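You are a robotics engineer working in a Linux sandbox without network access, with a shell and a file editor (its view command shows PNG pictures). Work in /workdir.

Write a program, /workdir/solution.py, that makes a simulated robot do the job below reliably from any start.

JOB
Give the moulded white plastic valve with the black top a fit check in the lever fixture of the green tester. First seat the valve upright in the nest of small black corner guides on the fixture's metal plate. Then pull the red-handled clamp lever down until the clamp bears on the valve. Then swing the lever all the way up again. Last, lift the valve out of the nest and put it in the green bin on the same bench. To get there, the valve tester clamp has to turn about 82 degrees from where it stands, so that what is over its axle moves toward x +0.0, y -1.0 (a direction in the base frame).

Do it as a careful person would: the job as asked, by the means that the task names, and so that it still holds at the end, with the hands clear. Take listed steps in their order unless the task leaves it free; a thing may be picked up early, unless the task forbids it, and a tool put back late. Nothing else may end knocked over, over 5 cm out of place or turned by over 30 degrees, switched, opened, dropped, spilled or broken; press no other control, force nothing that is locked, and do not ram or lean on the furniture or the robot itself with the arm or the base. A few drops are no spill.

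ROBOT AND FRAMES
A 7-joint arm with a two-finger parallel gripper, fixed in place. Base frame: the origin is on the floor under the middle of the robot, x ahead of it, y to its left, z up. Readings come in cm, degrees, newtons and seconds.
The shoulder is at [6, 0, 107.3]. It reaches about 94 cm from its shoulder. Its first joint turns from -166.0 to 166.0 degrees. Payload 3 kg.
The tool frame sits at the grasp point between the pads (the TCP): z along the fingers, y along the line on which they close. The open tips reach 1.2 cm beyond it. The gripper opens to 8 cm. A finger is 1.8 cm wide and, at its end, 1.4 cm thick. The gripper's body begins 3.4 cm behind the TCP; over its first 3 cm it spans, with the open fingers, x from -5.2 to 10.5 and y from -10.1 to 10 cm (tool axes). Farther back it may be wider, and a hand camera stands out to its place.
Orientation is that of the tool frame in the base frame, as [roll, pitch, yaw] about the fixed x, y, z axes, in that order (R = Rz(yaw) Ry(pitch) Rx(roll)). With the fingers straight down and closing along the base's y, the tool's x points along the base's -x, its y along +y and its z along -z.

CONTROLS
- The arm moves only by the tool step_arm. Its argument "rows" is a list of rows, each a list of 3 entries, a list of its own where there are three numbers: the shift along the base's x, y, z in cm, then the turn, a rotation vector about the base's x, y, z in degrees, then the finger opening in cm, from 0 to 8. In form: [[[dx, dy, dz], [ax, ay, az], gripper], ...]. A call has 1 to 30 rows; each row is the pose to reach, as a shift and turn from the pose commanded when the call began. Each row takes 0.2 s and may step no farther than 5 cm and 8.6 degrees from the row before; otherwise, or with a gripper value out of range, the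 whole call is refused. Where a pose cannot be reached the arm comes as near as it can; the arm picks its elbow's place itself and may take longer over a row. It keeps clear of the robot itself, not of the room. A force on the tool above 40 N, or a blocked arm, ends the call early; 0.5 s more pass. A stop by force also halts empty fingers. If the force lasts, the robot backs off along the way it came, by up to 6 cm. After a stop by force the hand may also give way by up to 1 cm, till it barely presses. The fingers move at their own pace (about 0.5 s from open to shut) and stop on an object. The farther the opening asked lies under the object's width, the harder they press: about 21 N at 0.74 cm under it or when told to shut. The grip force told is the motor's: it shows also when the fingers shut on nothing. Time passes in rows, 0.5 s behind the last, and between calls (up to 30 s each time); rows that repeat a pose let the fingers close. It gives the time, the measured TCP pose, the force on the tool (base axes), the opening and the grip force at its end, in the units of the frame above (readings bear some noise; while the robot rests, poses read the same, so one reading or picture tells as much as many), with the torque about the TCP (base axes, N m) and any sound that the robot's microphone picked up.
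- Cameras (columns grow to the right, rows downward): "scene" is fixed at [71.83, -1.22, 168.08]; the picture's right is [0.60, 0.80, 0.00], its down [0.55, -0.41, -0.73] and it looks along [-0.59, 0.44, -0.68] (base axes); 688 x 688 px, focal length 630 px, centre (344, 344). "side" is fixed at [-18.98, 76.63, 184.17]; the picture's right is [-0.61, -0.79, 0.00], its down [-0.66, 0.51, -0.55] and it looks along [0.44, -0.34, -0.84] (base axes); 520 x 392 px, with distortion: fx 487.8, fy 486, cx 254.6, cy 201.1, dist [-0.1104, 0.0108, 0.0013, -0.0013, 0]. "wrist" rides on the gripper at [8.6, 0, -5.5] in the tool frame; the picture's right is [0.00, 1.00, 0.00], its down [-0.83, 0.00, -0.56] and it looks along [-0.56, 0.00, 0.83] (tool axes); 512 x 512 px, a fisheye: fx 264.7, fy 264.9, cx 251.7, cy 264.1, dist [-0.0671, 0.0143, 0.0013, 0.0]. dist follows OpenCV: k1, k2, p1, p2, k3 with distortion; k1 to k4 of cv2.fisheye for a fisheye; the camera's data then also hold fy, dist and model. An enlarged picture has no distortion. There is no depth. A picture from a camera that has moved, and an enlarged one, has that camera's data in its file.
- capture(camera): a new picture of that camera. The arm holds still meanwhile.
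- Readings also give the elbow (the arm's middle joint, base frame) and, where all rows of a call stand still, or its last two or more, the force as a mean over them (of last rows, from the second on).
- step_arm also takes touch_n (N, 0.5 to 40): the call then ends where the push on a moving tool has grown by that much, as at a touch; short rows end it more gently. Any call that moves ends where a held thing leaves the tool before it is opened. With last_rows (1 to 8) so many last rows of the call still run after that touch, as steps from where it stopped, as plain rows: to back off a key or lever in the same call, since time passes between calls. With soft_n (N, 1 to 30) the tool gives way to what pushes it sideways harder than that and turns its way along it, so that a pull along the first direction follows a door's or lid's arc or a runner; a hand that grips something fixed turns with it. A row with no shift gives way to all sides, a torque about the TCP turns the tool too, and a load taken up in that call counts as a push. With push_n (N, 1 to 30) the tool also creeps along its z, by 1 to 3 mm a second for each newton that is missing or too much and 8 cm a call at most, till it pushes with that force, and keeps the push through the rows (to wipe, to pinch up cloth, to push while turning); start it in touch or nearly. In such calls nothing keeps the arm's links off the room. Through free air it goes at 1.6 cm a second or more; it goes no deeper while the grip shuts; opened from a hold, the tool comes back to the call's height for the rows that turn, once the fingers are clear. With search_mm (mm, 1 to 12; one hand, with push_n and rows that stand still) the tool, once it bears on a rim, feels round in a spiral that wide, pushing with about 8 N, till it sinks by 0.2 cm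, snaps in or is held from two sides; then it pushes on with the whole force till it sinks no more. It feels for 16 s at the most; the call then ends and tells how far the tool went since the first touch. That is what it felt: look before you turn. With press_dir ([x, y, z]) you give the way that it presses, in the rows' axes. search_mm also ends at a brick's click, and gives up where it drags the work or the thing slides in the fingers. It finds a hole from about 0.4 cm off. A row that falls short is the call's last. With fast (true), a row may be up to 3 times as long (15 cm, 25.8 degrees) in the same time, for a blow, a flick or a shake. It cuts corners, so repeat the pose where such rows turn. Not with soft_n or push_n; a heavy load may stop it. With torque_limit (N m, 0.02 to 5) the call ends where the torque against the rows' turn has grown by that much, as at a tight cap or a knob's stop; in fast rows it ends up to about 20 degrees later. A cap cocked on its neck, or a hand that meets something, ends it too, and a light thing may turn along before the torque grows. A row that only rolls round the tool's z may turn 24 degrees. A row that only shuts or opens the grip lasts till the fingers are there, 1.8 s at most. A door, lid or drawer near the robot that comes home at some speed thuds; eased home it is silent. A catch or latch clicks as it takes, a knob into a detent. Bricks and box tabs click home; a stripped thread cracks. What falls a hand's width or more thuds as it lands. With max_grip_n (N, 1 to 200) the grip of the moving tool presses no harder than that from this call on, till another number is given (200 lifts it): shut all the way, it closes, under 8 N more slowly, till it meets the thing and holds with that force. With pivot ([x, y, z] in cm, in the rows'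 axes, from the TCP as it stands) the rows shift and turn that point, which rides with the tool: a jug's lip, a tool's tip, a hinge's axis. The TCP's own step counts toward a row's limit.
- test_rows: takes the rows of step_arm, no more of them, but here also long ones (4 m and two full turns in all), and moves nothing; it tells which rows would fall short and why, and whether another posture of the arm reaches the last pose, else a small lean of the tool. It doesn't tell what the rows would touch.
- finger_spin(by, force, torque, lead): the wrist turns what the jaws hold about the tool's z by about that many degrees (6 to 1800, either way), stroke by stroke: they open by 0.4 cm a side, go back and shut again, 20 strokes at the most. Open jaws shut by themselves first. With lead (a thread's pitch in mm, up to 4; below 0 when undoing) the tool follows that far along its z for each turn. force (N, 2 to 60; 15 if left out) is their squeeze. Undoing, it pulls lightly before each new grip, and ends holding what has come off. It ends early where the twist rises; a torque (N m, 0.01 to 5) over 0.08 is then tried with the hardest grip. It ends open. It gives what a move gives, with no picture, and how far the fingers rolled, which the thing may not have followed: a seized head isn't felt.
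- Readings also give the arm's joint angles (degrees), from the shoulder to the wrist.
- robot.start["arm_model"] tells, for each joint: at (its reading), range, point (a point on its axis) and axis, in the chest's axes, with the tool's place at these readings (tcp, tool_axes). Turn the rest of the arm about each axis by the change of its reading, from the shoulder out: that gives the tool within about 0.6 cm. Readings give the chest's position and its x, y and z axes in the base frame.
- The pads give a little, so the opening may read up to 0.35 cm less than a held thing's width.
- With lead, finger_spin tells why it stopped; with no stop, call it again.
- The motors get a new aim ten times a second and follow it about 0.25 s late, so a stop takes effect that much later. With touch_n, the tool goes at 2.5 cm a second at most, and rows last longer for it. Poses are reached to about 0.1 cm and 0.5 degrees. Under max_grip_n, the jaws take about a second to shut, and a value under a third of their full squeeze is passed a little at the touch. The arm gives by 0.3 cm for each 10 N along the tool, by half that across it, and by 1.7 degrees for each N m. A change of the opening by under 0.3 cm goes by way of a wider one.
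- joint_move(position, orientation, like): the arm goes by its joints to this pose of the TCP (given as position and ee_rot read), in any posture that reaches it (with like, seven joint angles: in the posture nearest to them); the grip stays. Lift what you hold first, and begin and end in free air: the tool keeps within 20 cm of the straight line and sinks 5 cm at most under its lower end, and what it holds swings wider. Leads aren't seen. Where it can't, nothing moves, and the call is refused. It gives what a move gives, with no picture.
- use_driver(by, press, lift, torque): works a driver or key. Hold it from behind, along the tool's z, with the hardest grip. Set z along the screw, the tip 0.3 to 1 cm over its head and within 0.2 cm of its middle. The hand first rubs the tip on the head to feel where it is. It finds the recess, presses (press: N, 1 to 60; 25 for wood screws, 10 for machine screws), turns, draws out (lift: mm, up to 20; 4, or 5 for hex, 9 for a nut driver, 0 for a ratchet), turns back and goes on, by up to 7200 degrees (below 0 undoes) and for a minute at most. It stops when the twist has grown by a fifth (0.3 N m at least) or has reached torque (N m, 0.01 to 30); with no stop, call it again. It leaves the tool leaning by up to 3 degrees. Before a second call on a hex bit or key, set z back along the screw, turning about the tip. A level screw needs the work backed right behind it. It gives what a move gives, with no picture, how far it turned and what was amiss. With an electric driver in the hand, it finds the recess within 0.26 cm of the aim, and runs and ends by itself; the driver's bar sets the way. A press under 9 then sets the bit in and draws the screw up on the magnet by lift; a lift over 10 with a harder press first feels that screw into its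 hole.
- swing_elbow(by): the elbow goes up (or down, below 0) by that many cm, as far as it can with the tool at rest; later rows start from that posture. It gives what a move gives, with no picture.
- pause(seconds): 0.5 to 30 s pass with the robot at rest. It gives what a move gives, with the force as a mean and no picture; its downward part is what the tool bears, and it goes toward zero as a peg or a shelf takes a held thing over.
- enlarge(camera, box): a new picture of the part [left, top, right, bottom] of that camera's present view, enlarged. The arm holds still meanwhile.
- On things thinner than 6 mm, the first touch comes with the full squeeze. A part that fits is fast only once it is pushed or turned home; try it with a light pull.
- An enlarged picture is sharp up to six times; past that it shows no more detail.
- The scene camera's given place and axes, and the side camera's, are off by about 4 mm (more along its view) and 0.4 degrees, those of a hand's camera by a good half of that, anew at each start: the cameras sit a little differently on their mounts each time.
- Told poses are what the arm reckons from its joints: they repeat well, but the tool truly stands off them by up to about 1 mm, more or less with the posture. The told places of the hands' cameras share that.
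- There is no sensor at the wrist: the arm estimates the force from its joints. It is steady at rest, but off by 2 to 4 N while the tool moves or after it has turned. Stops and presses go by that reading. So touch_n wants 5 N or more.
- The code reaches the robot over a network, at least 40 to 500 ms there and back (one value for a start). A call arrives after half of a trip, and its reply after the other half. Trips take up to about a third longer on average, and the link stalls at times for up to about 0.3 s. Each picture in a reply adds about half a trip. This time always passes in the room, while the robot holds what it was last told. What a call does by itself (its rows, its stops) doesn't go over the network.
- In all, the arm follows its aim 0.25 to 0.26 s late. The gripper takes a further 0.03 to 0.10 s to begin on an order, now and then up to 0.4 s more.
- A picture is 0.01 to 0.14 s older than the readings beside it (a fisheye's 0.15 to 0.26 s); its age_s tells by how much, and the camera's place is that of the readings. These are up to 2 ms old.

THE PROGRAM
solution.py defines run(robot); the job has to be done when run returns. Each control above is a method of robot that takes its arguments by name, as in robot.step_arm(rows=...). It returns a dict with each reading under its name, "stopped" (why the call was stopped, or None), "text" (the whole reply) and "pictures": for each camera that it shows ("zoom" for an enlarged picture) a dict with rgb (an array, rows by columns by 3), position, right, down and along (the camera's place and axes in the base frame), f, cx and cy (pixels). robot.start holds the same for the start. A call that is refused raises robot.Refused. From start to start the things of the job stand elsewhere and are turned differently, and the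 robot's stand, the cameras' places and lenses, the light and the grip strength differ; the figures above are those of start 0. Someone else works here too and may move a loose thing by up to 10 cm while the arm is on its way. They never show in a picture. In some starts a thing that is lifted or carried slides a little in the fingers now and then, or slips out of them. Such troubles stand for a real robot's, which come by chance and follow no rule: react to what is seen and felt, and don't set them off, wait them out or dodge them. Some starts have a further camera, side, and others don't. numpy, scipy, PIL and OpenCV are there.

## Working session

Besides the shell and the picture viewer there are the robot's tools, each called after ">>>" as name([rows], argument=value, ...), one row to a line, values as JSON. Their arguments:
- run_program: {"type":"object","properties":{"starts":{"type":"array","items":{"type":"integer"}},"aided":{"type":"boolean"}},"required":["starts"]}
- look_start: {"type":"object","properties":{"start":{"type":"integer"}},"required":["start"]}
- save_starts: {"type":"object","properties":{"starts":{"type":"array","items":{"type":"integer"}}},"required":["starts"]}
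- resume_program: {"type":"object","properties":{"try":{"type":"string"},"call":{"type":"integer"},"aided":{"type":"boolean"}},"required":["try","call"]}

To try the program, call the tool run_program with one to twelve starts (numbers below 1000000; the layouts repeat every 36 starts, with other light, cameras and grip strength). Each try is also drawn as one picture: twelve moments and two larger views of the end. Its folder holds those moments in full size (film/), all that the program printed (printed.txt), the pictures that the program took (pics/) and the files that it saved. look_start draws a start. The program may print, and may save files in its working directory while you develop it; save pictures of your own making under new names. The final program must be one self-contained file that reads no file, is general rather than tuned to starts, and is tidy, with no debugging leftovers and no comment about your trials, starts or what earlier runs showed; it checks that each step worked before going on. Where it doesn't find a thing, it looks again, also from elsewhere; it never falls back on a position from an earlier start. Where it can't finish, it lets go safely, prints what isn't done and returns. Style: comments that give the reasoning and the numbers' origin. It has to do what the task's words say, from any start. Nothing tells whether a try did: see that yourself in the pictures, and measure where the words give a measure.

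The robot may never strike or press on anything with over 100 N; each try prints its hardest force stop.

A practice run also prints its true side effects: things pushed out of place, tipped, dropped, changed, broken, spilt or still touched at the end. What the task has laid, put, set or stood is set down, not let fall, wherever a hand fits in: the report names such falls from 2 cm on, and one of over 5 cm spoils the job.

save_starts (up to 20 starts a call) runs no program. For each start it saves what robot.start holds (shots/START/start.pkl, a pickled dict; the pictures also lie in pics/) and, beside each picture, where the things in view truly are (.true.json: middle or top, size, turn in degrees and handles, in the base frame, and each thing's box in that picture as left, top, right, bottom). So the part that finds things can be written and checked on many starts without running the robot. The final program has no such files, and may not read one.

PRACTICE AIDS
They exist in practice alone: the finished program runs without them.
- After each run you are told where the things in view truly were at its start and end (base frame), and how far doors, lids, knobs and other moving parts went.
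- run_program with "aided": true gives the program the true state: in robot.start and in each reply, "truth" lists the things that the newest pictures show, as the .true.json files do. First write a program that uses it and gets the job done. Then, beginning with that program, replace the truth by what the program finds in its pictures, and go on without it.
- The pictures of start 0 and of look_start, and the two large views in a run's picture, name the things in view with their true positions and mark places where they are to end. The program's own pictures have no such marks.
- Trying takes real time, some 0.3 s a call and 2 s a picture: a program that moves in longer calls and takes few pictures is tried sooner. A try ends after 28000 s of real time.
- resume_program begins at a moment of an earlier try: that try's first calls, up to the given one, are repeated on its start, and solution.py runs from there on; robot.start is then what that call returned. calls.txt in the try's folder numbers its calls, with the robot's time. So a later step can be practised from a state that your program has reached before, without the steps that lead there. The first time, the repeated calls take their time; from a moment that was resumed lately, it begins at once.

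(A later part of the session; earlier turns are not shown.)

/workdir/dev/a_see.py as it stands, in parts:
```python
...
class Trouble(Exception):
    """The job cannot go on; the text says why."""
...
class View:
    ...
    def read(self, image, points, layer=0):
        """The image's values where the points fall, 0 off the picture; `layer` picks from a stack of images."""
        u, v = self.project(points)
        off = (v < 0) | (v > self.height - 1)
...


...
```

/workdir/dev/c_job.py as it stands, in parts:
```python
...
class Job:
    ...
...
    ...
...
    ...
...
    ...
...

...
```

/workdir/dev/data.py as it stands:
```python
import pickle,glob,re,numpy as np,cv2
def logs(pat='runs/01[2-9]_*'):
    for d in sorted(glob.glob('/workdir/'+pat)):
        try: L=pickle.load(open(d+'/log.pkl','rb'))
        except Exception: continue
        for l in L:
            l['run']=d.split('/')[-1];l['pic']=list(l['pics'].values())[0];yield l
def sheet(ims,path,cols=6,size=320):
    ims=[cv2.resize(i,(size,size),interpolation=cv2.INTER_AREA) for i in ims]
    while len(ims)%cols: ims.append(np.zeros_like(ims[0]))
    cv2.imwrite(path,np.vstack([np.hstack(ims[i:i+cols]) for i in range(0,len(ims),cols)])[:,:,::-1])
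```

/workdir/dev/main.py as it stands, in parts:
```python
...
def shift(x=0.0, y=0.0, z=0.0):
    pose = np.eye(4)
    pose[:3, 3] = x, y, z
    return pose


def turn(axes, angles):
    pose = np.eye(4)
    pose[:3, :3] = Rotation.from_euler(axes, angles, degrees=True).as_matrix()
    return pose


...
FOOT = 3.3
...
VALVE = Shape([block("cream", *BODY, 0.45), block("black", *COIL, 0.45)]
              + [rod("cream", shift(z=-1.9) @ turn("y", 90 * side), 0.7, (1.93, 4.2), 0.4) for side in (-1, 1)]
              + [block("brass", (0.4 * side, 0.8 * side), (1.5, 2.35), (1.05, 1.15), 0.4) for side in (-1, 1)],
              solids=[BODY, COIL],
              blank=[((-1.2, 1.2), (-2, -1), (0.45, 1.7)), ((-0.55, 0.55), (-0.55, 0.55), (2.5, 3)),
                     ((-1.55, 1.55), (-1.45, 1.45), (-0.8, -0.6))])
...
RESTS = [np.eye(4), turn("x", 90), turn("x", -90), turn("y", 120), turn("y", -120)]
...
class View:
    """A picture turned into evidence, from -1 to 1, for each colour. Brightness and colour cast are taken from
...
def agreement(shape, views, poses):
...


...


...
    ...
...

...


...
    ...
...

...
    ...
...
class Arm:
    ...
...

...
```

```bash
        u, v = np.where(off, -9, np.clip(u, -9, 9999)), np.where(off, 0, v) + layer * self.height
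        return cv2.remap(image, np.float32(u), np.float32(v), cv2.INTER_LINEAR)


def agreement(shape, views, poses):
    """For each pose, the evidence summed over the shape's outline (its score) and averaged over it (its quality).
    The score is highest where the outline covers all of the right colours and nothing else."""
    poses = np.float32(poses)
    if len(poses) > 1000:  # in batches, to spare memory
        return np.hstack([agreement(shape, views, poses[i:i + 1000]) for i in range(0, len(poses), 1000)])
    world = apply(poses, shape.points)
    score, size = 0, 1e-9
    for view in views:
        eye = np.einsum("kji,kj->ki", poses[:, :3, :3], np.float32(view.position) - poses[:, :3, 3])
        sight = [eye[:, i, None] - shape.points[:, i] for i in range(3)]
        solid_angle = (np.maximum(sum(s * n for s, n in zip(sight, shape.normals.T)), 0)
                       / sum(s * s for s in sight) ** 1.5)
        for low, high in shape.solids:  # drop the points whose line of sight runs through a solid
            enter, leave = 0, 1
            for i in range(3):
                a, b = ((side[i] - shape.points[:, i]) / (sight[i] + 1e-9) for side in (low, high))
                enter, leave = np.maximum(enter, np.minimum(a, b)), np.minimum(leave, np.maximum(a, b))
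            solid_angle *= enter >= leave
        evidence = np.maximum(view.read(view.stack, world, shape.colours), -shape.penalty)
        score = score + (solid_angle * evidence).sum(axis=1)
        size = size + solid_angle.sum(axis=1)
    return np.array([score, score / size])


def quality(shape, views, pose):
    return agreement(shape, views, [pose])[1, 0]


def fit(shape, views, guesses, slack, swivel, settle=np.array, axes=np.eye(3), keep=24, rounds=16):
    """The best pose and its quality. The best guesses are shaken, ever more finely, by `slack` along and
    `swivel` about the `axes`; `settle` puts each trial pose on its support."""
    random = np.random.default_rng(0)
    poses = settle(np.array(guesses))
    scores = agreement(shape, views, poses)[0]
    for i, scale in enumerate(np.geomspace(1, 0.03, rounds)):
        poses = poses[np.argsort(-scores)[:max(2, round(keep * 0.8 ** i))]]
        tries = max(40, 240 // len(poses))
        noise = random.normal(size=(len(poses), tries, 6)) * np.r_[slack, swivel] * scale
        noise[:, 0] = 0
        noise = noise.reshape(-1, 6)
        family = settle(moved(np.repeat(poses, tries, axis=0), noise[:, :3] @ axes.T, noise[:, 3:] @ axes.T))
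        marks = agreement(shape, views, family)[0].reshape(len(poses), tries)
        poses, scores = family[np.arange(len(poses)) * tries + marks.argmax(axis=1)], marks.max(axis=1)
    best = poses[scores.argmax()]
    return best, quality(shape, views, best)


# Of its outline, a thing that is there matches 0.45 and more; a fit to something else stays under 0.2.
SEEN = 0.3

E
cat > dev/b_plan.py <<'E'

# ---------------------------------------------------------------- the hand, and the room it needs
SHOULDER_X = 6.0


def hand(lean=0.0):
    """Fingers down and closing along x, the camera on the -y side; the wrist leans that way by `lean`."""
    return turn("x", lean) @ turn("z", 90) @ turn("y", 180)


def bearing(x, y):
    """The turn about z that points the y axis away from the shoulder at this place."""
    return np.degrees(np.arctan2(y, x - SHOULDER_X)) - 90


def twist(tool):
    """The hand's turn against the arm. The last joint allows about -120 to 210, so the count breaks beyond."""
    return wrap(np.degrees(np.arctan2(-tool[1, 1], -tool[0, 1])) - bearing(*tool[:2, 3]), low=-150)


def blend(a, b, step, angle):
    """Tool poses from a to b, both included, at most `step` and `angle` apart. The turn about the vertical goes
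    the way round that the last joint allows, which is not always the shorter one."""
    swing = twist(b) - twist(a) + wrap(bearing(*b[:2, 3]) - bearing(*a[:2, 3]))
    by, tilt = between(a, moved(b, 0, (0, 0, -swing)))
    count = int(max(norm(by) / step, (abs(swing) + norm(tilt)) / angle)) + 1
    share = np.linspace(0, 1, count + 1)[:, None]
    return moved(moved(np.repeat(a[None], count + 1, axis=0), share * by, share * tilt), 0, share * (0, 0, swing))


def edges(*boxes):
    """Points at most 1 cm apart on the edges of the boxes."""
    return np.array([point for box in boxes for axis in range(3) for point in itertools.product(
        *(np.linspace(*s, int(abs(s[1] - s[0])) + 2) if i == axis else s for i, s in enumerate(box)))])


OPEN = 5.2  # the coil is 3.2 wide, which leaves 1 cm to either finger
HAND_HULL = edges(((-0.9, 0.9), (-4.0, 4.0), (-0.7, 1.2)),      # finger tips, opened that far
                  ((-0.9, 0.9), (-5.2, 5.2), (-3.4, -2.2)),     # knuckles
                  ((-3.2, 3.2), (-10.1, 10.1), (-10.0, -3.4)),  # palm
                  ((-5.2, -3.2), (-3.0, 3.0), (-10.0, -4.0)),   # the bulge on its back
                  ((7.0, 10.5), (-2.5, 2.5), (-8.0, -4.5)),     # camera
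                  ((-4.5, 4.5), (-4.5, 4.5), (-31.0, -10.0)))   # wrist
VALVE_HULL = edges(BODY, COIL, BARBS)


def load(grasp):
    """The hull of the hand with the valve in it. A grasp is the tool's pose in the valve's frame."""
    return np.vstack([HAND_HULL, apply(inv(grasp), VALVE_HULL)])


# The coil is pinched 1.5 over the valve's centre, so that the fingers stay above the barbs. With a lean of 14 the
# hand's back clears the raised lever at the nest, and the camera still clears the bin's rim. Leans of 44 and -66
# reach both a lying valve and a standing one, so they stand it up. Across the barbs (90, 270) the pads would meet
# the terminals, and a shallow pinch holds less well: both cost extra.
LEAN = 14
GRASPS = [(abs(lean - LEAN) / 12 + 8 * (side % 180 > 0) + 3 * shallow,
           turn("z", side) @ shift(z=1.5) @ hand(lean) @ shift(z=-shallow))
          for side in (0, 90, 180, 270) for shallow in (0, 0.7, 1.3)
          for lean in (LEAN, 0, -14, 28, -30, 44, -48, -66, -74, 80, -90, 95)]


def standoff(tool):
    """Back along the fingers till they are clear of the valve, and the camera sees it between them."""
    return tool @ shift(z=-7)


def way_out(tool):
    """Straight up off the support, then back along the fingers, away from the lever. That ends at the height for
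    carrying, 3.2: a valve that slips from there lands below the finger tips and has not far to fall."""
    return [raised(tool, 1.2), raised(tool, 1.2) @ shift(z=-2.1)]


# ---------------------------------------------------------------- the bench
# Boxes as (x, y, top), in the frames of their things.
PLATE_BOX = (-11, 11), (-12, 12), 0
FIXED = [PLATE_BOX,
         *((sorted(x), sorted(y), z[1]) for x, y, z in GUIDES),
         ((6, 9.9), (-1.6, 1.6), 3.3), ((-9.9, -6), (-1.6, 1.6), 3.3),  # brass blocks with their sealing cups
         ((-3, 3), (5.8, 12), 11), ((-1.5, 1.5), (5, 9), 29),           # the post and the raised lever
         ((-10.7, -5.3), (6.5, 9.5), 15),                               # pressure gauge
         ((11.3, 38.5), (-9, 11), 18.5), ((14, 36), (0, 4), 23),        # the tester with its knobs, and its handle
         ((61, 100), (-35, 14), 4),                                     # turntable
         ((-60, 100), (14, 40), 60)]                                    # the rail and the shelf at the back
BIN_FLOOR = (-7, 7), (-10, 10), 0.3
BIN_WALLS = [((-7, -6.7), (-10, 10), 6), ((6.7, 7), (-10, 10), 6), ((-7, 7), (9.7, 10), 6), ((-7, 7), (-10, -9.7), 6)]
CUFF_BOX = (-2.2, 2.2), (-2.2, 2.2), 5.5
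VALVE_BOX = (-4.2, 4.2), (-4.2, 4.2), 4.2  # about its centre, however it lies
WORK_AREA = (-19, 60), (-37, -8)           # the free part of the bench, in the nest frame

# Things are located to about 0.4. Keep well off them where there is room, and at least that far where there isn't.
MARGINS = 1.6, 1.0, 0.4


class HeightMap:
    """The tops of boxes, each given with its frame, over the bench; all are grown by the margin."""
    CELL, REACH = 0.2, 125

    def __init__(self, boxes, margin=0.0):
        size = int(2 * self.REACH / self.CELL)
        self.tops, self.margin = np.full((size, size), BENCH_Z, np.float32), margin
        for pose, (x, y, top) in sorted(boxes, key=lambda item: item[0][2, 3] + item[1][2]):
            x, y = np.add(x, (-margin, margin)), np.add(y, (-margin, margin))
            corners = apply(pose, np.array([(x[i], y[j], top) for i, j in ((0, 0), (1, 0), (1, 1), (0, 1))]))
            cv2.fillConvexPoly(self.tops, self.cells(corners), float(corners[0, 2]))

    def cells(self, points):
        return np.clip(np.int32((points[..., :2] + self.REACH) / self.CELL), 0, len(self.tops) - 1)

    def rise(self, poses, hull):
        """How far each pose has to go up for the hull to be clear; below 0, how far it may come down."""
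        points = apply(np.float32(poses), np.float32(hull))
        cells = self.cells(points)
        return (self.tops[cells[..., 1], cells[..., 0]] + self.margin - points[..., 2]).max(axis=-1)

    def settle(self, valves):
        """Poses of the valve moved up or down till it rests on what is under it."""
        return raised(valves, self.rise(valves, VALVE_HULL))


class Bench:
    """Where the fixture, the bin and the cuff stand, and the ways between them."""

    def __init__(self, nest):
        self.nest, self.bin, self.cuff = nest, None, None

    def spots(self, area, step):
        return apply(self.nest, np.array([(x, y, -PLATE) for x, y in grid(*area, step)]))

    def floors(self):
        return HeightMap([(self.nest, PLATE_BOX)] + ([] if self.bin is None else [(self.bin, BIN_FLOOR)]))

    def maps(self, valve=None):
        """Height maps from the widest margin to the narrowest, with the valve in them if it is to be avoided."""
        boxes = [(self.nest, box) for box in FIXED]
        if self.bin is not None:
            boxes += [(self.bin, box) for box in (BIN_FLOOR, *BIN_WALLS)]
        if self.cuff is not None:
            boxes.append((self.cuff, CUFF_BOX))
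        if valve is not None:
            boxes.append((shift(*valve[:3, 3]), VALVE_BOX))
        return [HeightMap(boxes, margin) for margin in MARGINS]

    def route(self, start, end, hull, valve=None):
        """Tool poses from start to end that climb over what they must, and go round it where that is cheaper."""
        maps = self.maps(valve)
        heights = next((m for m in maps if m.rise([start, end], hull).max() <= 0), maps[-1])

        def course(vias):
            corners = np.array([start[:2, 3], *vias, end[:2, 3]])
            along = np.r_[0, np.cumsum(norm(np.diff(corners, axis=0), axis=1) + 1e-6)]
            poses = blend(start, end, 1.5 * (norm(end[:3, 3] - start[:3, 3]) + 1e-6) / max(along[-1], 1), 5)
            for axis in range(2):
                poses[:, axis, 3] = np.interp(np.linspace(0, along[-1], len(poses)), along, corners[:, axis])
            # Ramps, since the arm rounds off sharp corners. One cm of extra height costs as much as the way itself.
            steps = np.arange(len(poses))
            rise = (np.maximum(heights.rise(poses, hull), 0) - 1.2 * abs(steps - steps[:, None])).max(axis=1)
            return along[-1] * (1 + rise.mean()) + 3 * len(vias), raised(poses, rise)

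        # Detours keep 5 cm inside the bench's edges, so that a slipping valve stays on the bench.
        vias, points = [], self.spots(((-15, 55), (-33, -8)), 5)[:, :2]
        for _ in range(2):
            choices = [vias[:i] + [point] + vias[i:] for point in points for i in range(len(vias) + 1)]
            vias = min([vias] + choices, key=lambda choice: course(choice)[0])
        return [*course(vias)[1], end]


def tightness(maps, poses, hull):
    """For each pose, how many of the margins the hull does not keep; endless if it keeps none."""
    broken = sum(heights.rise(poses, hull) > 0 for heights in maps)
    return np.where(broken == len(maps), np.inf, broken)


# ---------------------------------------------------------------- the arm
# Joint angles that lead the elbow up, back and round the stand's mast, when the arm begins wrapped round it.
ROUND_THE_MAST = [(110, -40, 60, 80, 20, 125, 100), (150, -55, 0, 90, 0, 140, 90), (150, -70, 0, 110, 0, 140, 90),
                  (60, -70, 0, 110, 0, 140, 60), (60, -30, 0, 105, 0, 105, 30)]
OFF_THE_MAST = 20, 10, 20, -20, 0, 10, 0  # a first step that takes the forearm away from it


class Arm:
    def __init__(self, robot):
        self.robot, self.opening = robot, robot.start["width"]
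        self.note(robot.start)

    def note(self, reply):
        self.pose = shift(*reply["position"]) @ turn("xyz", reply["ee_rot"])
        self.width, self.stopped = reply["width"], reply["stopped"]
        self.force, self.joints = np.array(reply["contact_force"]), np.array(reply["joint angles"])

    def path(self, waypoints, step, angle):
        corners = [self.pose, *waypoints]
        return [pose for a, b in zip(corners, corners[1:]) for pose in blend(a, b, step, angle)[1:]]

    def rows(self, poses):
        return [[*(part.tolist() for part in between(self.pose, pose)), self.opening] for pose in poses]

    def reaches(self, *waypoints):
        return not self.robot.test_rows(rows=self.rows(self.path(waypoints, 30, 60))).get("would fall short")

    def follow(self, *waypoints, step=3.0, **limits):
        """Go through the waypoints in straight lines; False if the arm was stopped or fell short."""
        poses = self.path(waypoints, step, 7)
        while poses:
            # 20 rows stay under half a turn. The last is repeated, so that the arm has caught up when it answers.
            part, poses = poses[:20], poses[20:]
            self.note(self.robot.step_arm(rows=self.rows(part + part[-1:]), **limits))
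            if self.stopped or not near(self.pose, part[-1], 0.7, 1.5):
                return False
        return True

    def feel(self, *waypoints, force):
        """Creep through the waypoints; True if that ended at a touch."""
        return not self.follow(*waypoints, step=0.4, touch_n=force) and bool(self.stopped)

    def fingers(self, opening, squeeze=200):
        self.opening = opening
        self.note(self.robot.step_arm(rows=self.rows([self.pose]), max_grip_n=squeeze))

    def rest(self, seconds):
        self.note(self.robot.pause(seconds=seconds))

    def posture(self, joints):
        """Go to these joint angles, by way of the tool pose that the arm's model gives for them."""
        start, model = self.robot.start, self.robot.start["arm_model"]
        pose = shift(*start["chest position"])
        pose[:3, :3] = np.transpose(start["chest axes"])
        for at, point, axis, angle in zip(model["at"], model["point"], model["axis"], joints):
            rotation = np.divide(axis, norm(axis)) * (angle - at)
            pose = pose @ moved(shift(*point), 0, rotation) @ inv(shift(*point))
        angles = Rotation.from_matrix(pose[:3, :3] @ np.transpose(model["tool_axes"])).as_euler("xyz", degrees=True)
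        self.note(self.robot.joint_move(position=apply(pose, np.array([model["tcp"]]))[0].tolist(),
                                        orientation=angles.tolist(), like=[float(angle) for angle in joints]))

    def unwind_for(self, pose):
        """Change the arm's posture till a straight move reaches the pose."""
        for joints in (self.joints + OFF_THE_MAST, *ROUND_THE_MAST):
            if self.reaches(pose):
                return
            try:
                self.posture(joints)
            except self.robot.Refused:
                continue  # nothing has moved, and the next posture may be reached from here as well

E
cat > dev/c_job.py <<'E'

# ---------------------------------------------------------------- the job
# Places to look from, in the nest frame. The first shows the whole work area; the others are nearer its ends.
OUTLOOKS = [shift(8, -22, 32) @ hand(), shift(-4, -26, 24) @ hand(), shift(32, -26, 28) @ hand()]
AT_NEST = shift(0, -9, 15) @ hand(LEAN)  # all four guides are in view from here
GRIP_RADIUS = 18.3                       # from the lever's axle: the outer part of the red handle
ATTEMPTS = 10                            # for each move of the valve, regrips and slips included


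class Job:
    def __init__(self, robot):
        self.robot, self.arm = robot, Arm(robot)
        self.mount = self.arm.pose, View(robot.start["pictures"]["wrist"])
        self.bench = self.tint = None
        self.valve = None         # its pose when last seen standing free
        self.grasp = None         # set while it is in the fingers
        self.angle = LEVER_UP     # the lever's, as last seen or felt

    # ------------------------------------------------ looking
    def view(self, picture, tint=None):
        return View(picture, self.bench and self.bench.spots(((-18, 55), (-36, 6)), 1), tint)

    def look(self, camera="wrist"):
        picture = self.robot.capture(camera=camera)["pictures"][camera]
        return self.view(picture, self.tint if camera == "wrist" else None)

    def zoom(self, point, radius):
        """The hand camera's enlarged picture of what lies within the radius of the point."""
        tool, camera = self.mount  # the camera rides on the tool, so its first picture serves to aim it
        point = apply(tool @ inv(self.arm.pose), np.array([point]))
        centre = np.ravel(camera.project(point))
        half = radius * camera.lens["f"] / norm(point - camera.position)
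        box = np.clip(np.r_[centre - half, centre + half], 0, [camera.width, camera.height] * 2)
        if min(box[2:] - box[:2]) < half:
            return self.look()
        return self.view(self.robot.enlarge(camera="wrist", box=[int(b) for b in box])["pictures"]["zoom"], self.tint)

    def find_fixture(self):
        """Roughly in the fixed cameras, then from above, then close up."""
        # The fixture faces the robot, give or take, and is within its reach.
        guesses = [shift(x, y, BENCH_Z + PLATE) @ turn("z", yaw) for x, y in grid((-84, 96), (-90, 90), 6)
                   for yaw in range(0, 360, 30)
                   if 40 < np.hypot(x - SHOULDER_X, y) < 90 and abs(wrap(bearing(x, y) - yaw)) < 80]
        views = [View(picture) for picture in self.robot.start["pictures"].values()]
        for swing in (-35, 70, None):
            nest, match = fit(TESTER, views, guesses, (4, 4, 0), (0, 0, 12), keep=60)
            if match > SEEN:
                break
            if swing is None:
                raise Trouble("the tester is not to be seen")
            # Swinging about the shoulder gives the hand camera a new view and takes the arm out of the others'.
            self.arm.follow(shift(SHOULDER_X) @ turn("z", swing) @ shift(-SHOULDER_X) @ self.arm.pose)
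            views = [self.look(camera) for camera in self.robot.start["pictures"]]
        self.bench = Bench(nest)
        self.arm.unwind_for(nest @ OUTLOOKS[0])
        for outlook in OUTLOOKS:
            if self.fit_nest(self.survey(outlook), slack=2.5):
                self.travel(self.bench.nest @ AT_NEST)
                if self.fit_nest(self.zoom(self.bench.nest[:3, 3], 11), slack=1.0):
                    return
        raise Trouble("the nest is not to be seen")

    def fit_nest(self, view, slack):
        guesses = [self.bench.nest @ shift(x, y) @ turn("z", yaw * slack)
                   for x, y in grid((-slack, slack), (-slack, slack), slack / 4) for yaw in (-2, 0, 2)]
        nest, match = fit(NEST, [view], guesses, (0.3, 0.3, 0), (0, 0, 2), keep=6, rounds=12)
        if match > 0.2:  # the guides are thin, and blur from afar
            self.bench.nest = nest
        return match > 0.2

    def survey(self, outlook):
        """Go to the outlook and find the bin and the cuff from there."""
        self.travel(self.bench.nest @ outlook)
        self.tint = None
        view = self.look()
        self.tint = view.tint
        self.update_loose_things([view], gain=0)
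        return view

    def update_loose_things(self, views, gain):
        """Someone may have moved them. A new place counts if it matches better than the old one, by the gain."""
        for name, shape, size, yaws in (("bin", BIN, 5, range(0, 360, 45)), ("cuff", CUFF, 2, [0])):
            guesses = [shift(*spot) @ turn("z", yaw) for spot in self.bench.spots(WORK_AREA, size) for yaw in yaws]
            new, match = fit(shape, views, guesses, (size / 2, size / 2, 0), (0, 0, 15), keep=10, rounds=12)
            old = getattr(self.bench, name)
            if match > SEEN + gain and (old is None or match > quality(shape, views, old) + gain):
                setattr(self.bench, name, new)

    def sight_valve(self, point):
        """Look closely for the valve about this point; its pose, or None."""
        views, settle = [self.zoom(point, 9)], self.bench.floors().settle
        guesses = [shift(point[0] + x, point[1] + y) @ turn("z", yaw) @ rest
                   for x, y in grid((-2, 2), (-2, 2), 2) for yaw in range(0, 360, 30) for rest in RESTS]
        valve, match = fit(VALVE, views, guesses, (1, 1, 0), (0, 0, 12), settle, keep=30)
        # It may also lean on something; that is believed only if it explains the picture clearly better.
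        leaning, leaning_match = fit(VALVE, views, [valve], (0.7, 0.7, 0), (15, 15, 10), settle)
        if leaning_match > match + 0.1:
            valve, match = leaning, leaning_match
        self.valve = valve if match > SEEN else None
        return self.valve

    def search_valve(self):
        """From each outlook in turn, look closely at the three places that are most like the valve."""
        for outlook in OUTLOOKS:
            view = self.survey(outlook)
            spots = self.bench.spots((WORK_AREA[0], (WORK_AREA[1][0], 4)), 1.5)
            spots = spots[self.bench.maps()[-1].rise([shift(*spot) for spot in spots], np.zeros((1, 3))) < 10]
            guesses = self.bench.floors().settle(np.array(
                [shift(*spot) @ turn("z", yaw) @ rest for spot in spots for yaw in range(0, 180, 45) for rest in RESTS[:3]]))
            ranked = guesses[np.argsort(-agreement(VALVE, [view], guesses)[1]), :3, 3]
            for _ in range(3):
                if self.sight_valve(ranked[0]) is not None:
                    return
                ranked = ranked[norm(ranked - ranked[0], axis=1) > 6]
        raise Trouble("the valve is not to be seen")

    def check_grasp(self):
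        """The pads fix the valve along their line, but it may slide or swing between them."""
        views, expected = [self.look()], self.arm.pose @ inv(self.grasp)
        valve, match = fit(VALVE, views, [expected], (0.5, 0, 0.5), (0, 8, 0), axes=self.arm.pose[:3, :3])
        if match > max(SEEN, quality(VALVE, views, expected) + 0.1):
            self.grasp = inv(valve) @ self.arm.pose

    def seated(self):
        """Upright, along the nest, and within the 0.8 of play that the guides leave it."""
        local = inv(self.bench.nest) @ self.valve
        return any(near(local, shift(z=FOOT) @ turn("z", yaw), 0.6, 8) for yaw in (0, 180))

    def binned(self):
        """Its centre is well within the walls and under the rim."""
        return bool(inside((inv(self.bench.bin) @ self.valve)[:3, 3], ((-5.5, 5.5), (-8.5, 8.5), (0, 5))))

    # ------------------------------------------------ moving the valve
    def travel(self, pose):
        """With the hand empty."""
        self.arm.opening = OPEN
        if not near(self.arm.pose, pose, 0.3, 1):
            if not self.arm.follow(*self.bench.route(self.arm.pose, pose, HAND_HULL, self.valve)):
                raise Trouble(f"the arm did not get through ({self.arm.stopped or 'out of reach'})")

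    def nest_places(self):
        return [(0, self.bench.nest @ shift(z=FOOT) @ turn("z", yaw)) for yaw in (0, 180)]

    def bin_places(self, rest=np.eye(4)):
        return [(abs(y), self.bench.floors().settle(shift(*(self.bench.bin @ shift(y=y))[:3, 3]) @ turn("z", yaw) @ rest))
                for y in (0, -2, 2) for yaw in range(0, 360, 20)]

    def free_places(self):
        """Upright in front of the plate, where every grasp has room and is within reach."""
        return [(np.hypot(x + 2, y + 21) / 3, self.bench.nest @ shift(x, y, FOOT - PLATE) @ turn("z", yaw))
                for x, y in grid((-12, 8), (-26, -21), 5) for yaw in range(0, 360, 30)]

    def plan(self, places):
        """The best pair of a grasp and one of the places (each with a cost) that is free and within reach."""
        maps = self.bench.maps()
        costs, places = map(np.array, zip(*places))
        costs = costs + 2 * tightness(maps, raised(places, MARGINS[0] + 0.5), VALVE_HULL)
        choices = []
        for cost, grasp in GRASPS:
            pick, puts = self.valve @ grasp, places @ grasp
            cost += 2 * tightness(maps, [pick, pick @ shift(z=-3), standoff(pick)], HAND_HULL).max()
            if np.isfinite(cost):
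                # A hand turned far against the arm comes near the joints' limits, and takes long to get there.
                totals = (cost + costs + 2 * tightness(maps, puts, HAND_HULL) + (twist(pick) / 100) ** 2
                          + [(twist(put) / 100) ** 2 + abs(twist(put) - twist(pick)) / 200 for put in puts])
                choices += [(totals[i], grasp, places[i]) for i in np.argsort(totals)[:6] if np.isfinite(totals[i])]
        for _, grasp, place in sorted(choices, key=lambda choice: choice[0])[:60]:
            pick, put = self.valve @ grasp, place @ grasp
            if self.arm.reaches(standoff(pick), pick, way_out(pick)[1], way_out(put)[1], put, standoff(put)):
                return grasp, place
        return None

    def pick(self, grasp):
        """False if the valve is not where it was taken to be, or the fingers did not get it."""
        arm, expected = self.arm, self.valve
        self.travel(standoff(expected @ grasp))
        if self.sight_valve(expected[:3, 3]) is None:
            return False
        # Turned by half about its own z it looks and grips alike.
        alike = [valve for valve in (self.valve, self.valve @ turn("z", 180)) if near(valve, expected, 1.2, 15)]
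        if not alike:
            return False
        tool = alike[0] @ grasp
        if arm.follow(standoff(tool), tool, step=1.0, touch_n=10):
            arm.fingers(0)
            if self.holding():
                self.valve, self.grasp = None, grasp
                return True
        self.release()
        return False

    def holding(self):
        return 2.4 < self.arm.width < 4.2  # the coil or the body, either way round

    def release(self):
        self.grasp = None
        self.arm.fingers(OPEN)
        self.arm.follow(standoff(self.arm.pose))

    def carry(self, place):
        """Bring the valve over the place; False if it is lost, or the way or the place has changed."""
        arm, bench = self.arm, self.bench
        while True:
            over = way_out(place @ self.grasp)[1]
            route = bench.route(arm.pose, over, load(self.grasp))
            # A new look every 20 cm or so, and before going down into the bin.
            leg = route[:14] if len(route) > 18 else route
            if not (arm.follow(*leg) and self.holding()):
                return False
            self.check_grasp()
            if leg is route:
                return True

    def set_down(self, place):
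        """Lower the valve till its support takes it; False if it met something else first."""
        put = place @ self.grasp
        self.arm.follow(*way_out(put)[::-1], step=1.0, touch_n=8)
        self.arm.feel(raised(put, -1.2), force=6)
        return self.holding() and near(self.arm.pose, put, 1.2, 5)

    def bring(self, places, arrived):
        """Move the valve till it is seen to have arrived, set down there and not dropped."""
        placed = False
        for _ in range(ATTEMPTS):
            if self.valve is None:
                self.search_valve()
            if placed and arrived():
                return
            # Where no one grasp serves both ends, the valve is stood up on the bench and taken anew.
            plan = self.plan(places()) or self.plan(self.free_places())
            if plan is None:
                raise Trouble("the valve lies where the hand cannot take it")
            grasp, place = plan
            placed = False
            if self.pick(grasp):
                placed = self.arm.follow(*way_out(self.arm.pose)) and self.carry(place) and self.set_down(place)
                self.let_go()
                if placed:
                    self.sight_valve(place[:3, 3])
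        if not (placed and self.valve is not None and arrived()):
            raise Trouble("the valve did not get there")

    def let_go(self):
        """Open the hand and draw it back; a valve still in it is first lowered onto what is under it."""
        arm = self.arm
        if self.grasp is not None and self.holding():
            drop = self.bench.floors().rise(arm.pose @ inv(self.grasp), VALVE_HULL)
            if drop < -0.7:
                arm.feel(raised(arm.pose, drop - 1), force=6)
        self.release()

    # ------------------------------------------------ working the lever
    def on_handle(self, angle, radius=GRIP_RADIUS, aside=0.0):
        """The fingers pinch the handle from its sides and let it turn between the pads. Leaning from 30 to 42, the
        hand keeps off the lever while it is up, and off the valve and the bench while it is down."""
        point = (lever(angle) @ shift(aside, -radius))[:3, 3]
        return self.bench.nest @ shift(*point) @ hand(np.interp(angle, (3, LEVER_UP), (42, 30)))

    def off_handle(self):
        return moved(self.on_handle(self.angle) @ shift(z=-5), -3 * self.bench.nest[:3, 1])

    def sight_lever(self):
        angles = np.arange(-5, 95, 0.5)
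        scores, matches = agreement(HANDLE, [self.look()], [self.bench.nest @ lever(angle) for angle in angles])
        return angles[scores.argmax()] if matches[scores.argmax()] > SEEN else None

    def take_handle(self):
        self.travel(self.off_handle())
        self.sight_lever()
        self.arm.follow(self.on_handle(self.angle), step=1.0, touch_n=10)
        self.arm.fingers(0, squeeze=20)
        return self.has_handle()

    def has_handle(self):
        return 1.6 < self.arm.width < 2.8  # it is 2.2 thick

    def feel_lever(self):
        """The lever's angle from where the hand is; and the hand's place and the force in the lever's frame."""
        _, y, z = (inv(self.bench.nest @ PIVOT) @ self.arm.pose)[:3, 3]
        self.angle = np.degrees(np.arctan2(z, -y))
        frame = self.bench.nest @ lever(self.angle)
        return (inv(frame) @ self.arm.pose)[:3, 3], self.arm.force @ frame[:3, :3]

    def arc(self, angle):
        """The way to this angle. The axle is known to some millimetres only, so each arc begins where the hand is
        and yields to the strain on it: by the arm's own give, beyond the 4 N that the reading may be off."""
        place, force = self.feel_lever()
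        aside, inward, _ = place + 0.02 * (force - np.clip(force, -4, 4))
        count = int(abs(angle - self.angle) / 4) + 2
        return [self.on_handle(a, -inward, aside) for a in np.linspace(self.angle, angle, count)[1:]]

    def swing(self, free, beyond):
        """Swing the lever to the angle `free`, then feel on toward `beyond`; True if it is stopped on the way."""
        self.feel_lever()
        for angle in np.linspace(self.angle, free, int(abs(free - self.angle) / 20) + 2)[1:]:
            self.arm.follow(*self.arc(angle))
            if self.arm.stopped or not self.has_handle():
                return False
        touched = self.arm.feel(*self.arc(beyond), force=8)
        self.arm.rest(1.0)
        self.feel_lever()
        return touched and self.has_handle()

    # ------------------------------------------------ the steps
    def seat(self):
        self.find_fixture()
        self.bring(self.nest_places, self.seated)

    def clamp(self):
        if not (self.take_handle() and self.swing(10, -5) and self.angle < 5):
            raise Trouble("the clamp did not come down on the valve")

    def unclamp(self):
        up = self.swing(LEVER_UP - 6, LEVER_UP + 5)
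        self.arm.fingers(OPEN)
        self.arm.follow(self.off_handle())
        self.sight_lever()
        if not up:
            raise Trouble("the lever did not go all the way up")

    def store(self):
        self.survey(OUTLOOKS[0])
        self.bring(self.bin_places, self.binned)
        self.survey(OUTLOOKS[0])


def run(robot):
    job = Job(robot)
    steps = [("seat the valve in the nest", job.seat), ("pull the clamp down on it", job.clamp),
             ("swing the lever up", job.unclamp), ("put the valve in the bin", job.store)]
    try:
        while steps:
            steps[0][1]()
            del steps[0]
    except (Trouble, robot.Refused) as why:
        print(f"Stopped: {why}. Not done: {'; '.join(name for name, _ in steps)}.")
        job.let_go()
E
cat > dev/z_debug.py <<'E'


# ======== debug tail
import pickle, time
np.set_printoptions(precision=1, suppress=True)
_LOG, _T, _S, _P = [], {}, {"clock": 0}, []
def _say(*a, loud=False):
    line = "%5.0f " % _S["clock"] + " ".join(("%.2f" % x if isinstance(x, (float, np.floating)) else str(x)) for x in a)
    _P.append(line)
    if loud: print(line)
class _Spy:
    def __init__(s, r): s.r, s.Refused, s.start = r, r.Refused, r.start; s.see(r.start)
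    def see(s, r):
        _S["clock"] = r.get("clock", _S["clock"])
        for t in r.get("truth", []):
            if t.get("centre", [0, 0, 0])[2] < 125: _T[t["name"]] = t
    def __getattr__(s, n):
        def call(**k):
            r = getattr(s.r, n)(**k); s.see(r); j = _S.get("job")
            if n in ("capture", "enlarge"):
                import sys; tag = [f for f in (sys._getframe(i).f_code.co_name for i in range(2, 5)) if f not in ("w", "look", "zoom")][0]
                _LOG.append(dict(tag=tag, pics=r["pictures"], T=dict(_T), tool=j.arm.pose, tint=j.tint, grasp=j.grasp, clock=_S["clock"],
                                 bench=j.bench and (j.bench.nest, j.bench.bin, j.bench.cuff), valve=j.valve))
            elif n == "test_rows":
                if r.get("would fall short"): _say("  short", str(r["would fall short"])[:110])
            elif r.get("stopped") and "changed by" not in r["stopped"]: _say("STOP", r["stopped"][:60], np.array(r["position"]), loud=True)
            return r
        return call
def _loc(j, p):
    if p is None: return None
    l = inv(j.bench.nest) @ p
    return "%s yaw %.0f tilt %.0f" % (l[:3, 3], np.degrees(np.arctan2(l[1, 0], l[0, 0])), np.degrees(np.arccos(np.clip(l[2, 2], -1, 1))))
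def _err(p, name, key="centre", sym=180):
    t = _T.get(name)
    if not t or p is None: return ""
    return "err %s %.0f" % ((p[:3, 3] - t[key])[:2], (np.degrees(np.arctan2(p[1, 0], p[0, 0])) - t["yaw"] + sym / 2) % sym - sym / 2) + (" ttilt %s" % t["tilt"] if t.get("tilt") else "")
def _wrap(name, after):
    f = getattr(Job, name)
    def w(j, *a, **k):
        _S["q"] = []; _S["g"] = j.grasp
        r = f(j, *a, **k); after(j, r, *a); return r
    setattr(Job, name, w)
_fit = fit
def fit(*a, **k):
    r = _fit(*a, **k); _S.setdefault("q", []).append(round(float(r[1]), 2)); _S["fit"] = r[0]; return r
def _g(g):
    z = g[:3, 2]; side = np.degrees(np.arctan2(-g[1, 1], -g[0, 1])); zl = turn("z", -side)[:3, :3] @ z
    return "side %.0f lean %.0f at %s" % (side, np.degrees(np.arctan2(zl[1], -zl[2])), g[:3, 3])
def _held(j, r):
    t = _T.get("solenoid valve"); c = inv(j.arm.pose)
    _say("held", _S["q"], "fit", (c @ _S["fit"])[:3, 3], _g(inv(_S["fit"]) @ j.arm.pose)[:18], "true", t and apply(c, np.array([t["centre"]]))[0], t and t["tilt"], "ADOPTED" if j.grasp is not _S["g"] else "", loud=j.grasp is not _S["g"])
_wrap("fit_nest", lambda j, r, *a: _say("nest", _S["q"], _err(j.bench.nest, "valve tester nest", "top", 360)))
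_wrap("update_loose_things", lambda j, r, *a: _say("loose", _S["q"], "bin", _loc(j, j.bench.bin), _err(j.bench.bin, "parts bin"), "cuff", j.bench.cuff is not None and (inv(j.bench.nest) @ j.bench.cuff)[:2, 3]))
_wrap("sight_valve", lambda j, r, *a: _say("valve", _S["q"], _loc(j, j.valve), _err(j.valve, "solenoid valve"), loud=j.valve is None or j.valve[2, 2] < .99))
_wrap("check_grasp", _held)
_wrap("plan", lambda j, r, *a: _say("plan", r and (_g(r[0]), _loc(j, r[1]), round(twist(j.valve @ r[0])), round(twist(r[1] @ r[0]))), loud=r is None or "lean 14 " not in _g(r[0])))
_wrap("pick", lambda j, r, *a: _say("pick", r, j.arm.width, loud=not r))
_wrap("carry", lambda j, r, *a: _say("carry", r, j.arm.width, _loc(j, j.arm.pose)[:22], loud=not r))
_wrap("set_down", lambda j, r, *a: _say("set_down", r, between(a[0] @ j.grasp, j.arm.pose)[0], j.arm.force, loud=not r))
_wrap("sight_lever", lambda j, r, *a: _say("lever seen", r, _T.get("valve tester clamp", {}).get("now")))
_wrap("arc", lambda j, r, *a: _say("  arc from", j.angle, *j.feel_lever(), j.arm.width))
_wrap("swing", lambda j, r, *a: _say("swing", r, j.angle, *j.feel_lever(), j.arm.width, loud=not r))
_init, _run = Job.__init__, run
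def _newinit(j, r): _S["job"] = j; _init(j, r)
Job.__init__ = _newinit
def run(robot):
    t = time.process_time()
    try: _run(_Spy(robot))
    finally:
        _say("cpu", time.process_time() - t)
        pickle.dump(_LOG, open("log.pkl", "wb")); open("trace.txt", "w").write("\n".join(_P) + "\n")
E
cat > build.sh <<'E'
#!/bin/bash
cd /workdir; cat dev/a_see.py dev/b_plan.py dev/c_job.py > dev/main.py
if [ "$1" = final ]; then cp dev/main.py solution.py; else cat dev/main.py dev/z_debug.py > solution.py; fi
python -c "import solution" && wc -l dev/main.py
E
chmod +x build.sh; ./build.sh
```

```text
885 dev/main.py
```

```bash
cd /workdir && cat > dev/e4.py <<'E'
import sys,time; sys.path.insert(0,'dev')
from main import *
from data import logs
np.set_printoptions(precision=1,suppress=True,linewidth=200)
def P(t,dz=0,key='centre'): return shift(*t[key])@turn('z',t['yaw'])@shift(z=dz)
for l in logs():
    if l['tag']!='over': continue
    T=l['T'];N=P(T['valve tester nest'],key='top');B=Bench(N);B.bin=P(T['parts bin'],-3);B.cuff=shift(*T['hose cuff']['centre'])@shift(z=-2.7);t=time.time()
    view=View(l['pic'],B.spots(((-18,55),(-36,6)),1))
    spots = B.spots((WORK_AREA[0], (WORK_AREA[1][0], 4)), 1.5)
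    spots = spots[B.maps()[-1].rise([shift(*spot) for spot in spots], np.zeros((1, 3))) < 10]
    guesses = B.floors().settle(np.array([shift(*spot) @ turn("z", yaw) @ rest for spot in spots for yaw in range(0, 180, 45) for rest in RESTS[:3]]))
    t1=time.time();q=agreement(VALVE,[view],guesses)[1];o=np.argsort(-q);r=np.c_[guesses[o,:3,3],q[o]*100];out=[]
    for _ in range(3):
        out.append((round(norm(r[0,:2]-T['solenoid valve']['centre'][:2]),1).item(),int(r[0,3])));r=r[norm(r[:,:3]-r[0,:3],axis=1)>6]
    print(l['run'],out,len(guesses),'%.1f %.1f'%(t1-t,time.time()-t1))
g=GRASPS[0][1];t=time.time()
print([m.rise([N@shift(z=FOOT)@g,way_out(N@shift(z=FOOT)@g)[1]],HAND_HULL) for m in B.maps()],len(HAND_HULL),len(VALVE_HULL))
R=B.route(way_out(N@shift(z=FOOT)@g)[1],way_out(shift(*B.bin[:3,3])@shift(z=3.6)@g)[1],load(g))
print(time.time()-t);print((inv(N)@np.array(R))[::2,:3,3].T)
E
python dev/e4.py
```

```text
012_start12 [(11.6, 29), (21.2, 15), (7.3, 11)] 15756 4.6 2.0
012_start25 [(0.1, 55), (59.1, 1), (70.1, 0)] 15756 1.2 2.2
012_start6 [(51.3, 0), (44.8, -2), (13.7, -4)] 15756 1.9 2.0
014_start0 [(4.3, 34), (29.5, 15), (53.1, 5)] 15756 1.8 2.1
014_start12 [(50.7, 0), (51.8, -4), (6.7, -5)] 15756 1.5 1.9
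014_start47 [(50.2, 1), (50.3, 0), (0.9, -2)] 15756 2.3 2.1
014_start71 [(4.0, 27), (58.6, 4), (61.8, 0)] 15756 2.9 2.0
014_start79 [(0.9, 41), (17.6, 3), (63.6, 0)] 15756 2.5 2.1
[array([20.8, 17.4], dtype=float32), array([20.1, -5.3], dtype=float32), array([-3. , -6.3], dtype=float32)] 616 176
1.038590431213379
[[  0.    0.    0.    0.    0.    2.2   5.2   8.1  11.   13.9  16.8  19.7  22.6  25.6  28.5  31.2  32.4]
 [ -0.5  -3.5  -6.4  -9.4 -12.3 -13.4 -13.9 -14.3 -14.8 -15.3 -15.8 -16.3 -16.8 -17.3 -17.7 -18.8 -19.6]
 [  8.    7.9   7.8   7.7   7.6   7.5   7.4   7.3   7.2   7.1   6.9   7.8   9.8   9.8   9.8   7.6   6.3]]
```

```bash
cd /workdir && cat > dev/e5.py <<'E'
import sys,time; sys.path.insert(0,'dev')
from main import *
from data import logs,sheet
np.set_printoptions(precision=1,suppress=True,linewidth=200)
def P(t,dz=0,key='centre'): return shift(*t[key])@turn('z',t['yaw'])@shift(z=dz)
ims=[]
for l in logs():
    if l['tag']!='over': continue
    T=l['T'];N=P(T['valve tester nest'],key='top');B=Bench(N)
    view=View(l['pic'],B.spots(((-18,55),(-36,6)),1));e=view.evidence
    ims+=[l['pic']['rgb'],(np.dstack([e['cream'],e['green']*.5,e['black']]).clip(0,1)*255).astype(np.uint8)]
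sheet(ims,'pics/m.png',4,400)
E
python dev/e5.py
```

```text
(no output)
```

View /workdir/pics/m.png

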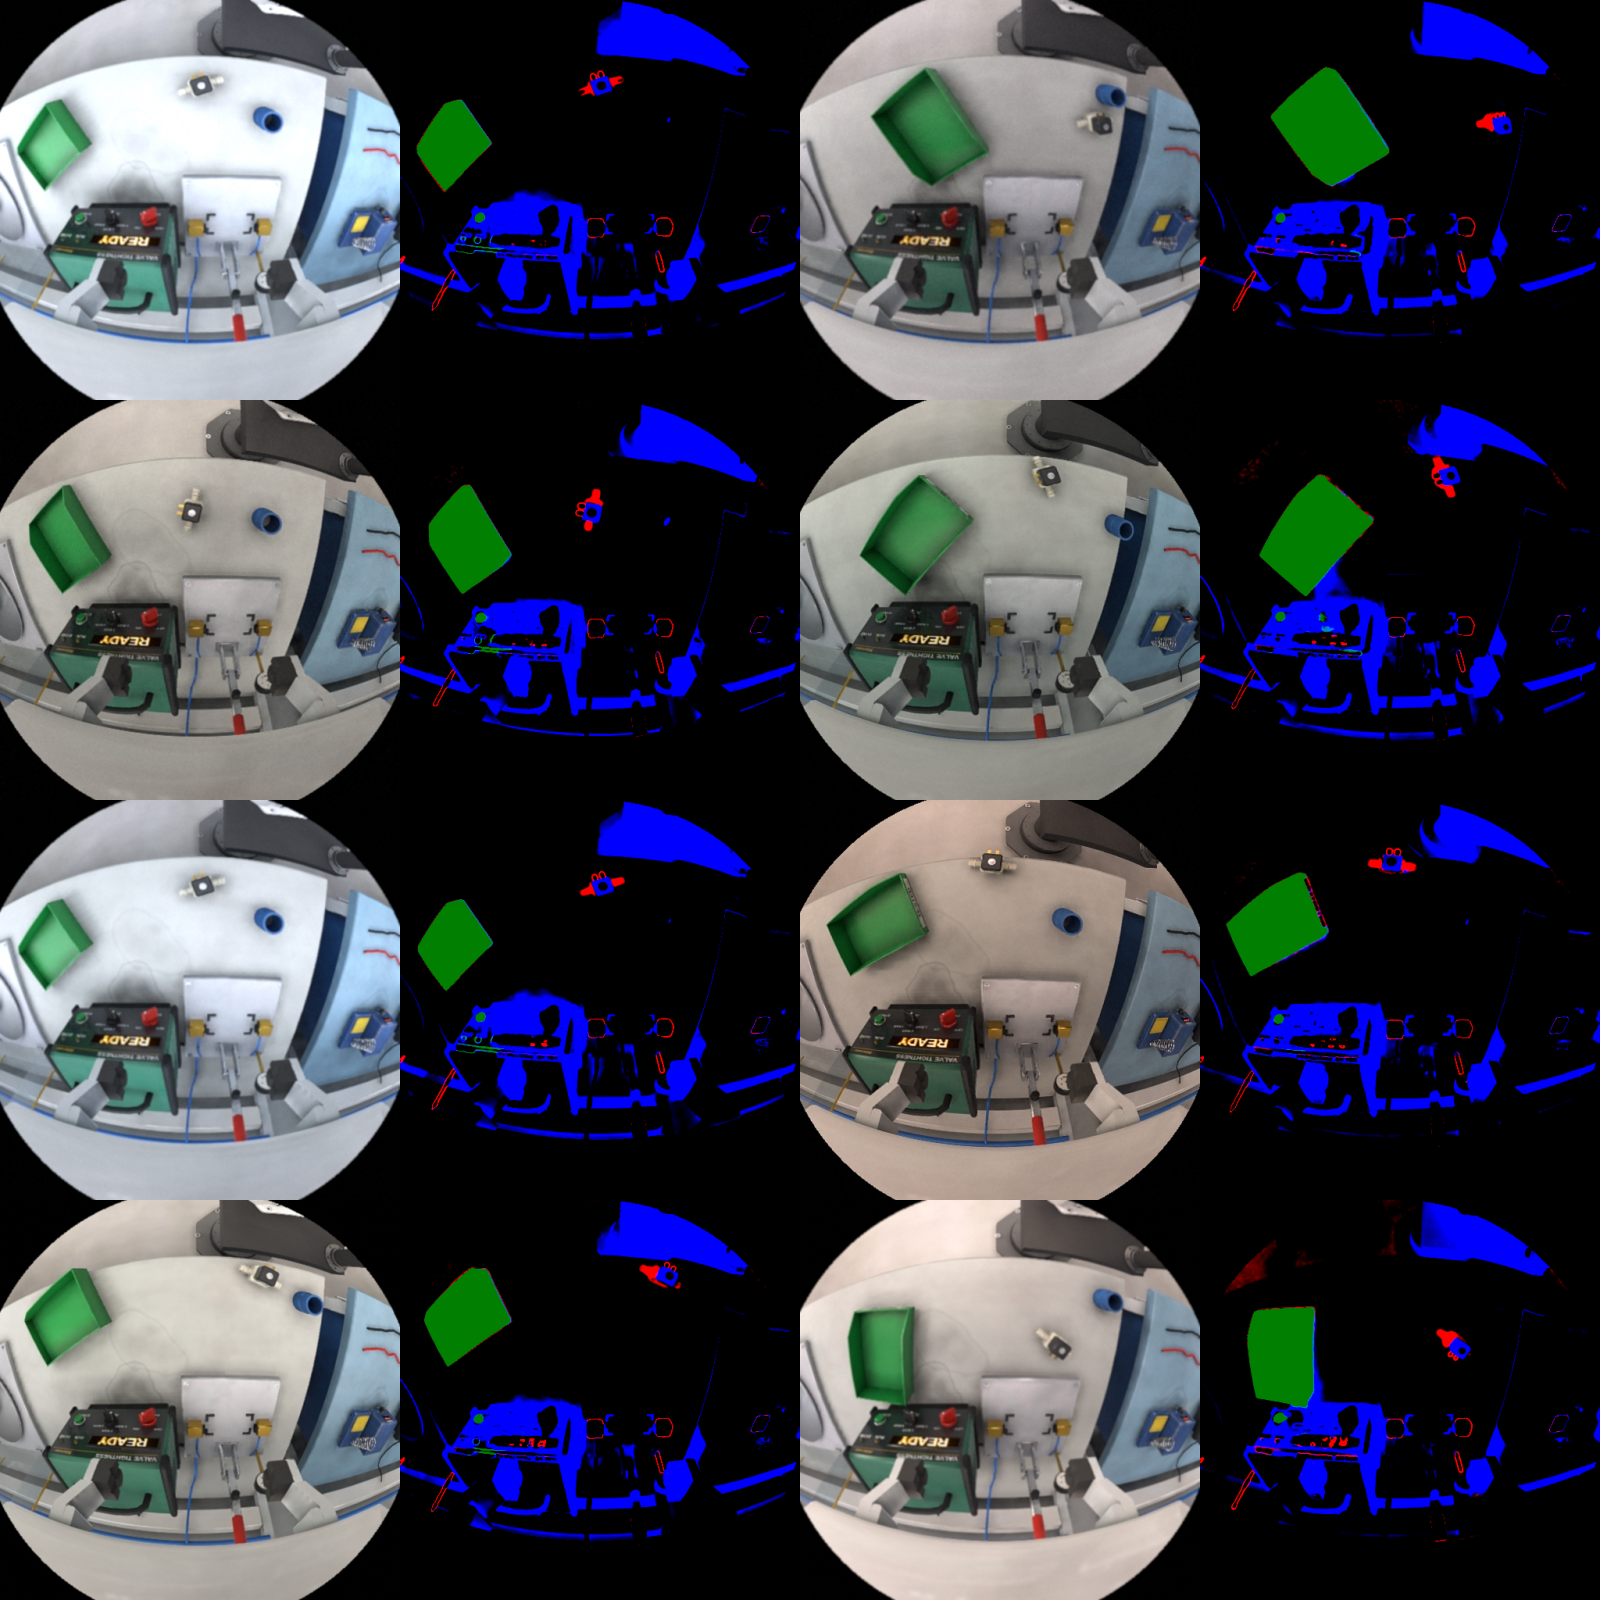

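```bash
cd /workdir && python - <<'E'
import re
s=open('dev/c_job.py').read()
a=s.index('    def search_valve(self):');b=s.index('    def check_grasp(self):')
s=s[:a]+'''    def search_valve(self):
        """From each outlook in turn, look closely at the three places where most cream and black meet."""
        spots = np.vstack([self.bench.spots(area, 1) for area in (WORK_AREA, ((-19, 10), (-7, 5)))]) + (0, 0, FOOT)
        for outlook in OUTLOOKS:
            view = self.survey(outlook)
            # The blur is about the valve's half width in pixels, as seen from there.
            cream, black = (cv2.GaussianBlur(view.evidence[name].clip(0), (0, 0), 10) for name in ("cream", "black"))
            ranked = spots[np.argsort(-view.read(np.minimum(cream, black), spots[None])[0])]
            for _ in range(3):
                if self.sight_valve(ranked[0]) is not None:
                    return
                ranked = ranked[norm(ranked - ranked[0], axis=1) > 6]
        raise Trouble("the valve is not to be seen")

'''+s[b:]
open('dev/c_job.py','w').write(s)
s=open('dev/b_plan.py').read()
s=s.replace('''        # Detours keep 5 cm inside the bench's edges, so that a slipping valve stays on the bench.
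        vias, points = [], self.spots(((-15, 55), (-33, -8)), 5)[:, :2]''','''        # Detours keep off the tester's knobs, and 5 cm inside the bench's edges, where a slipping valve is safe.
        vias, points = [], self.spots(((-15, 55), (-33, -18)), 5)[:, :2]''')
open('dev/b_plan.py','w').write(s)
E
./build.sh
```

```text
884 dev/main.py
```

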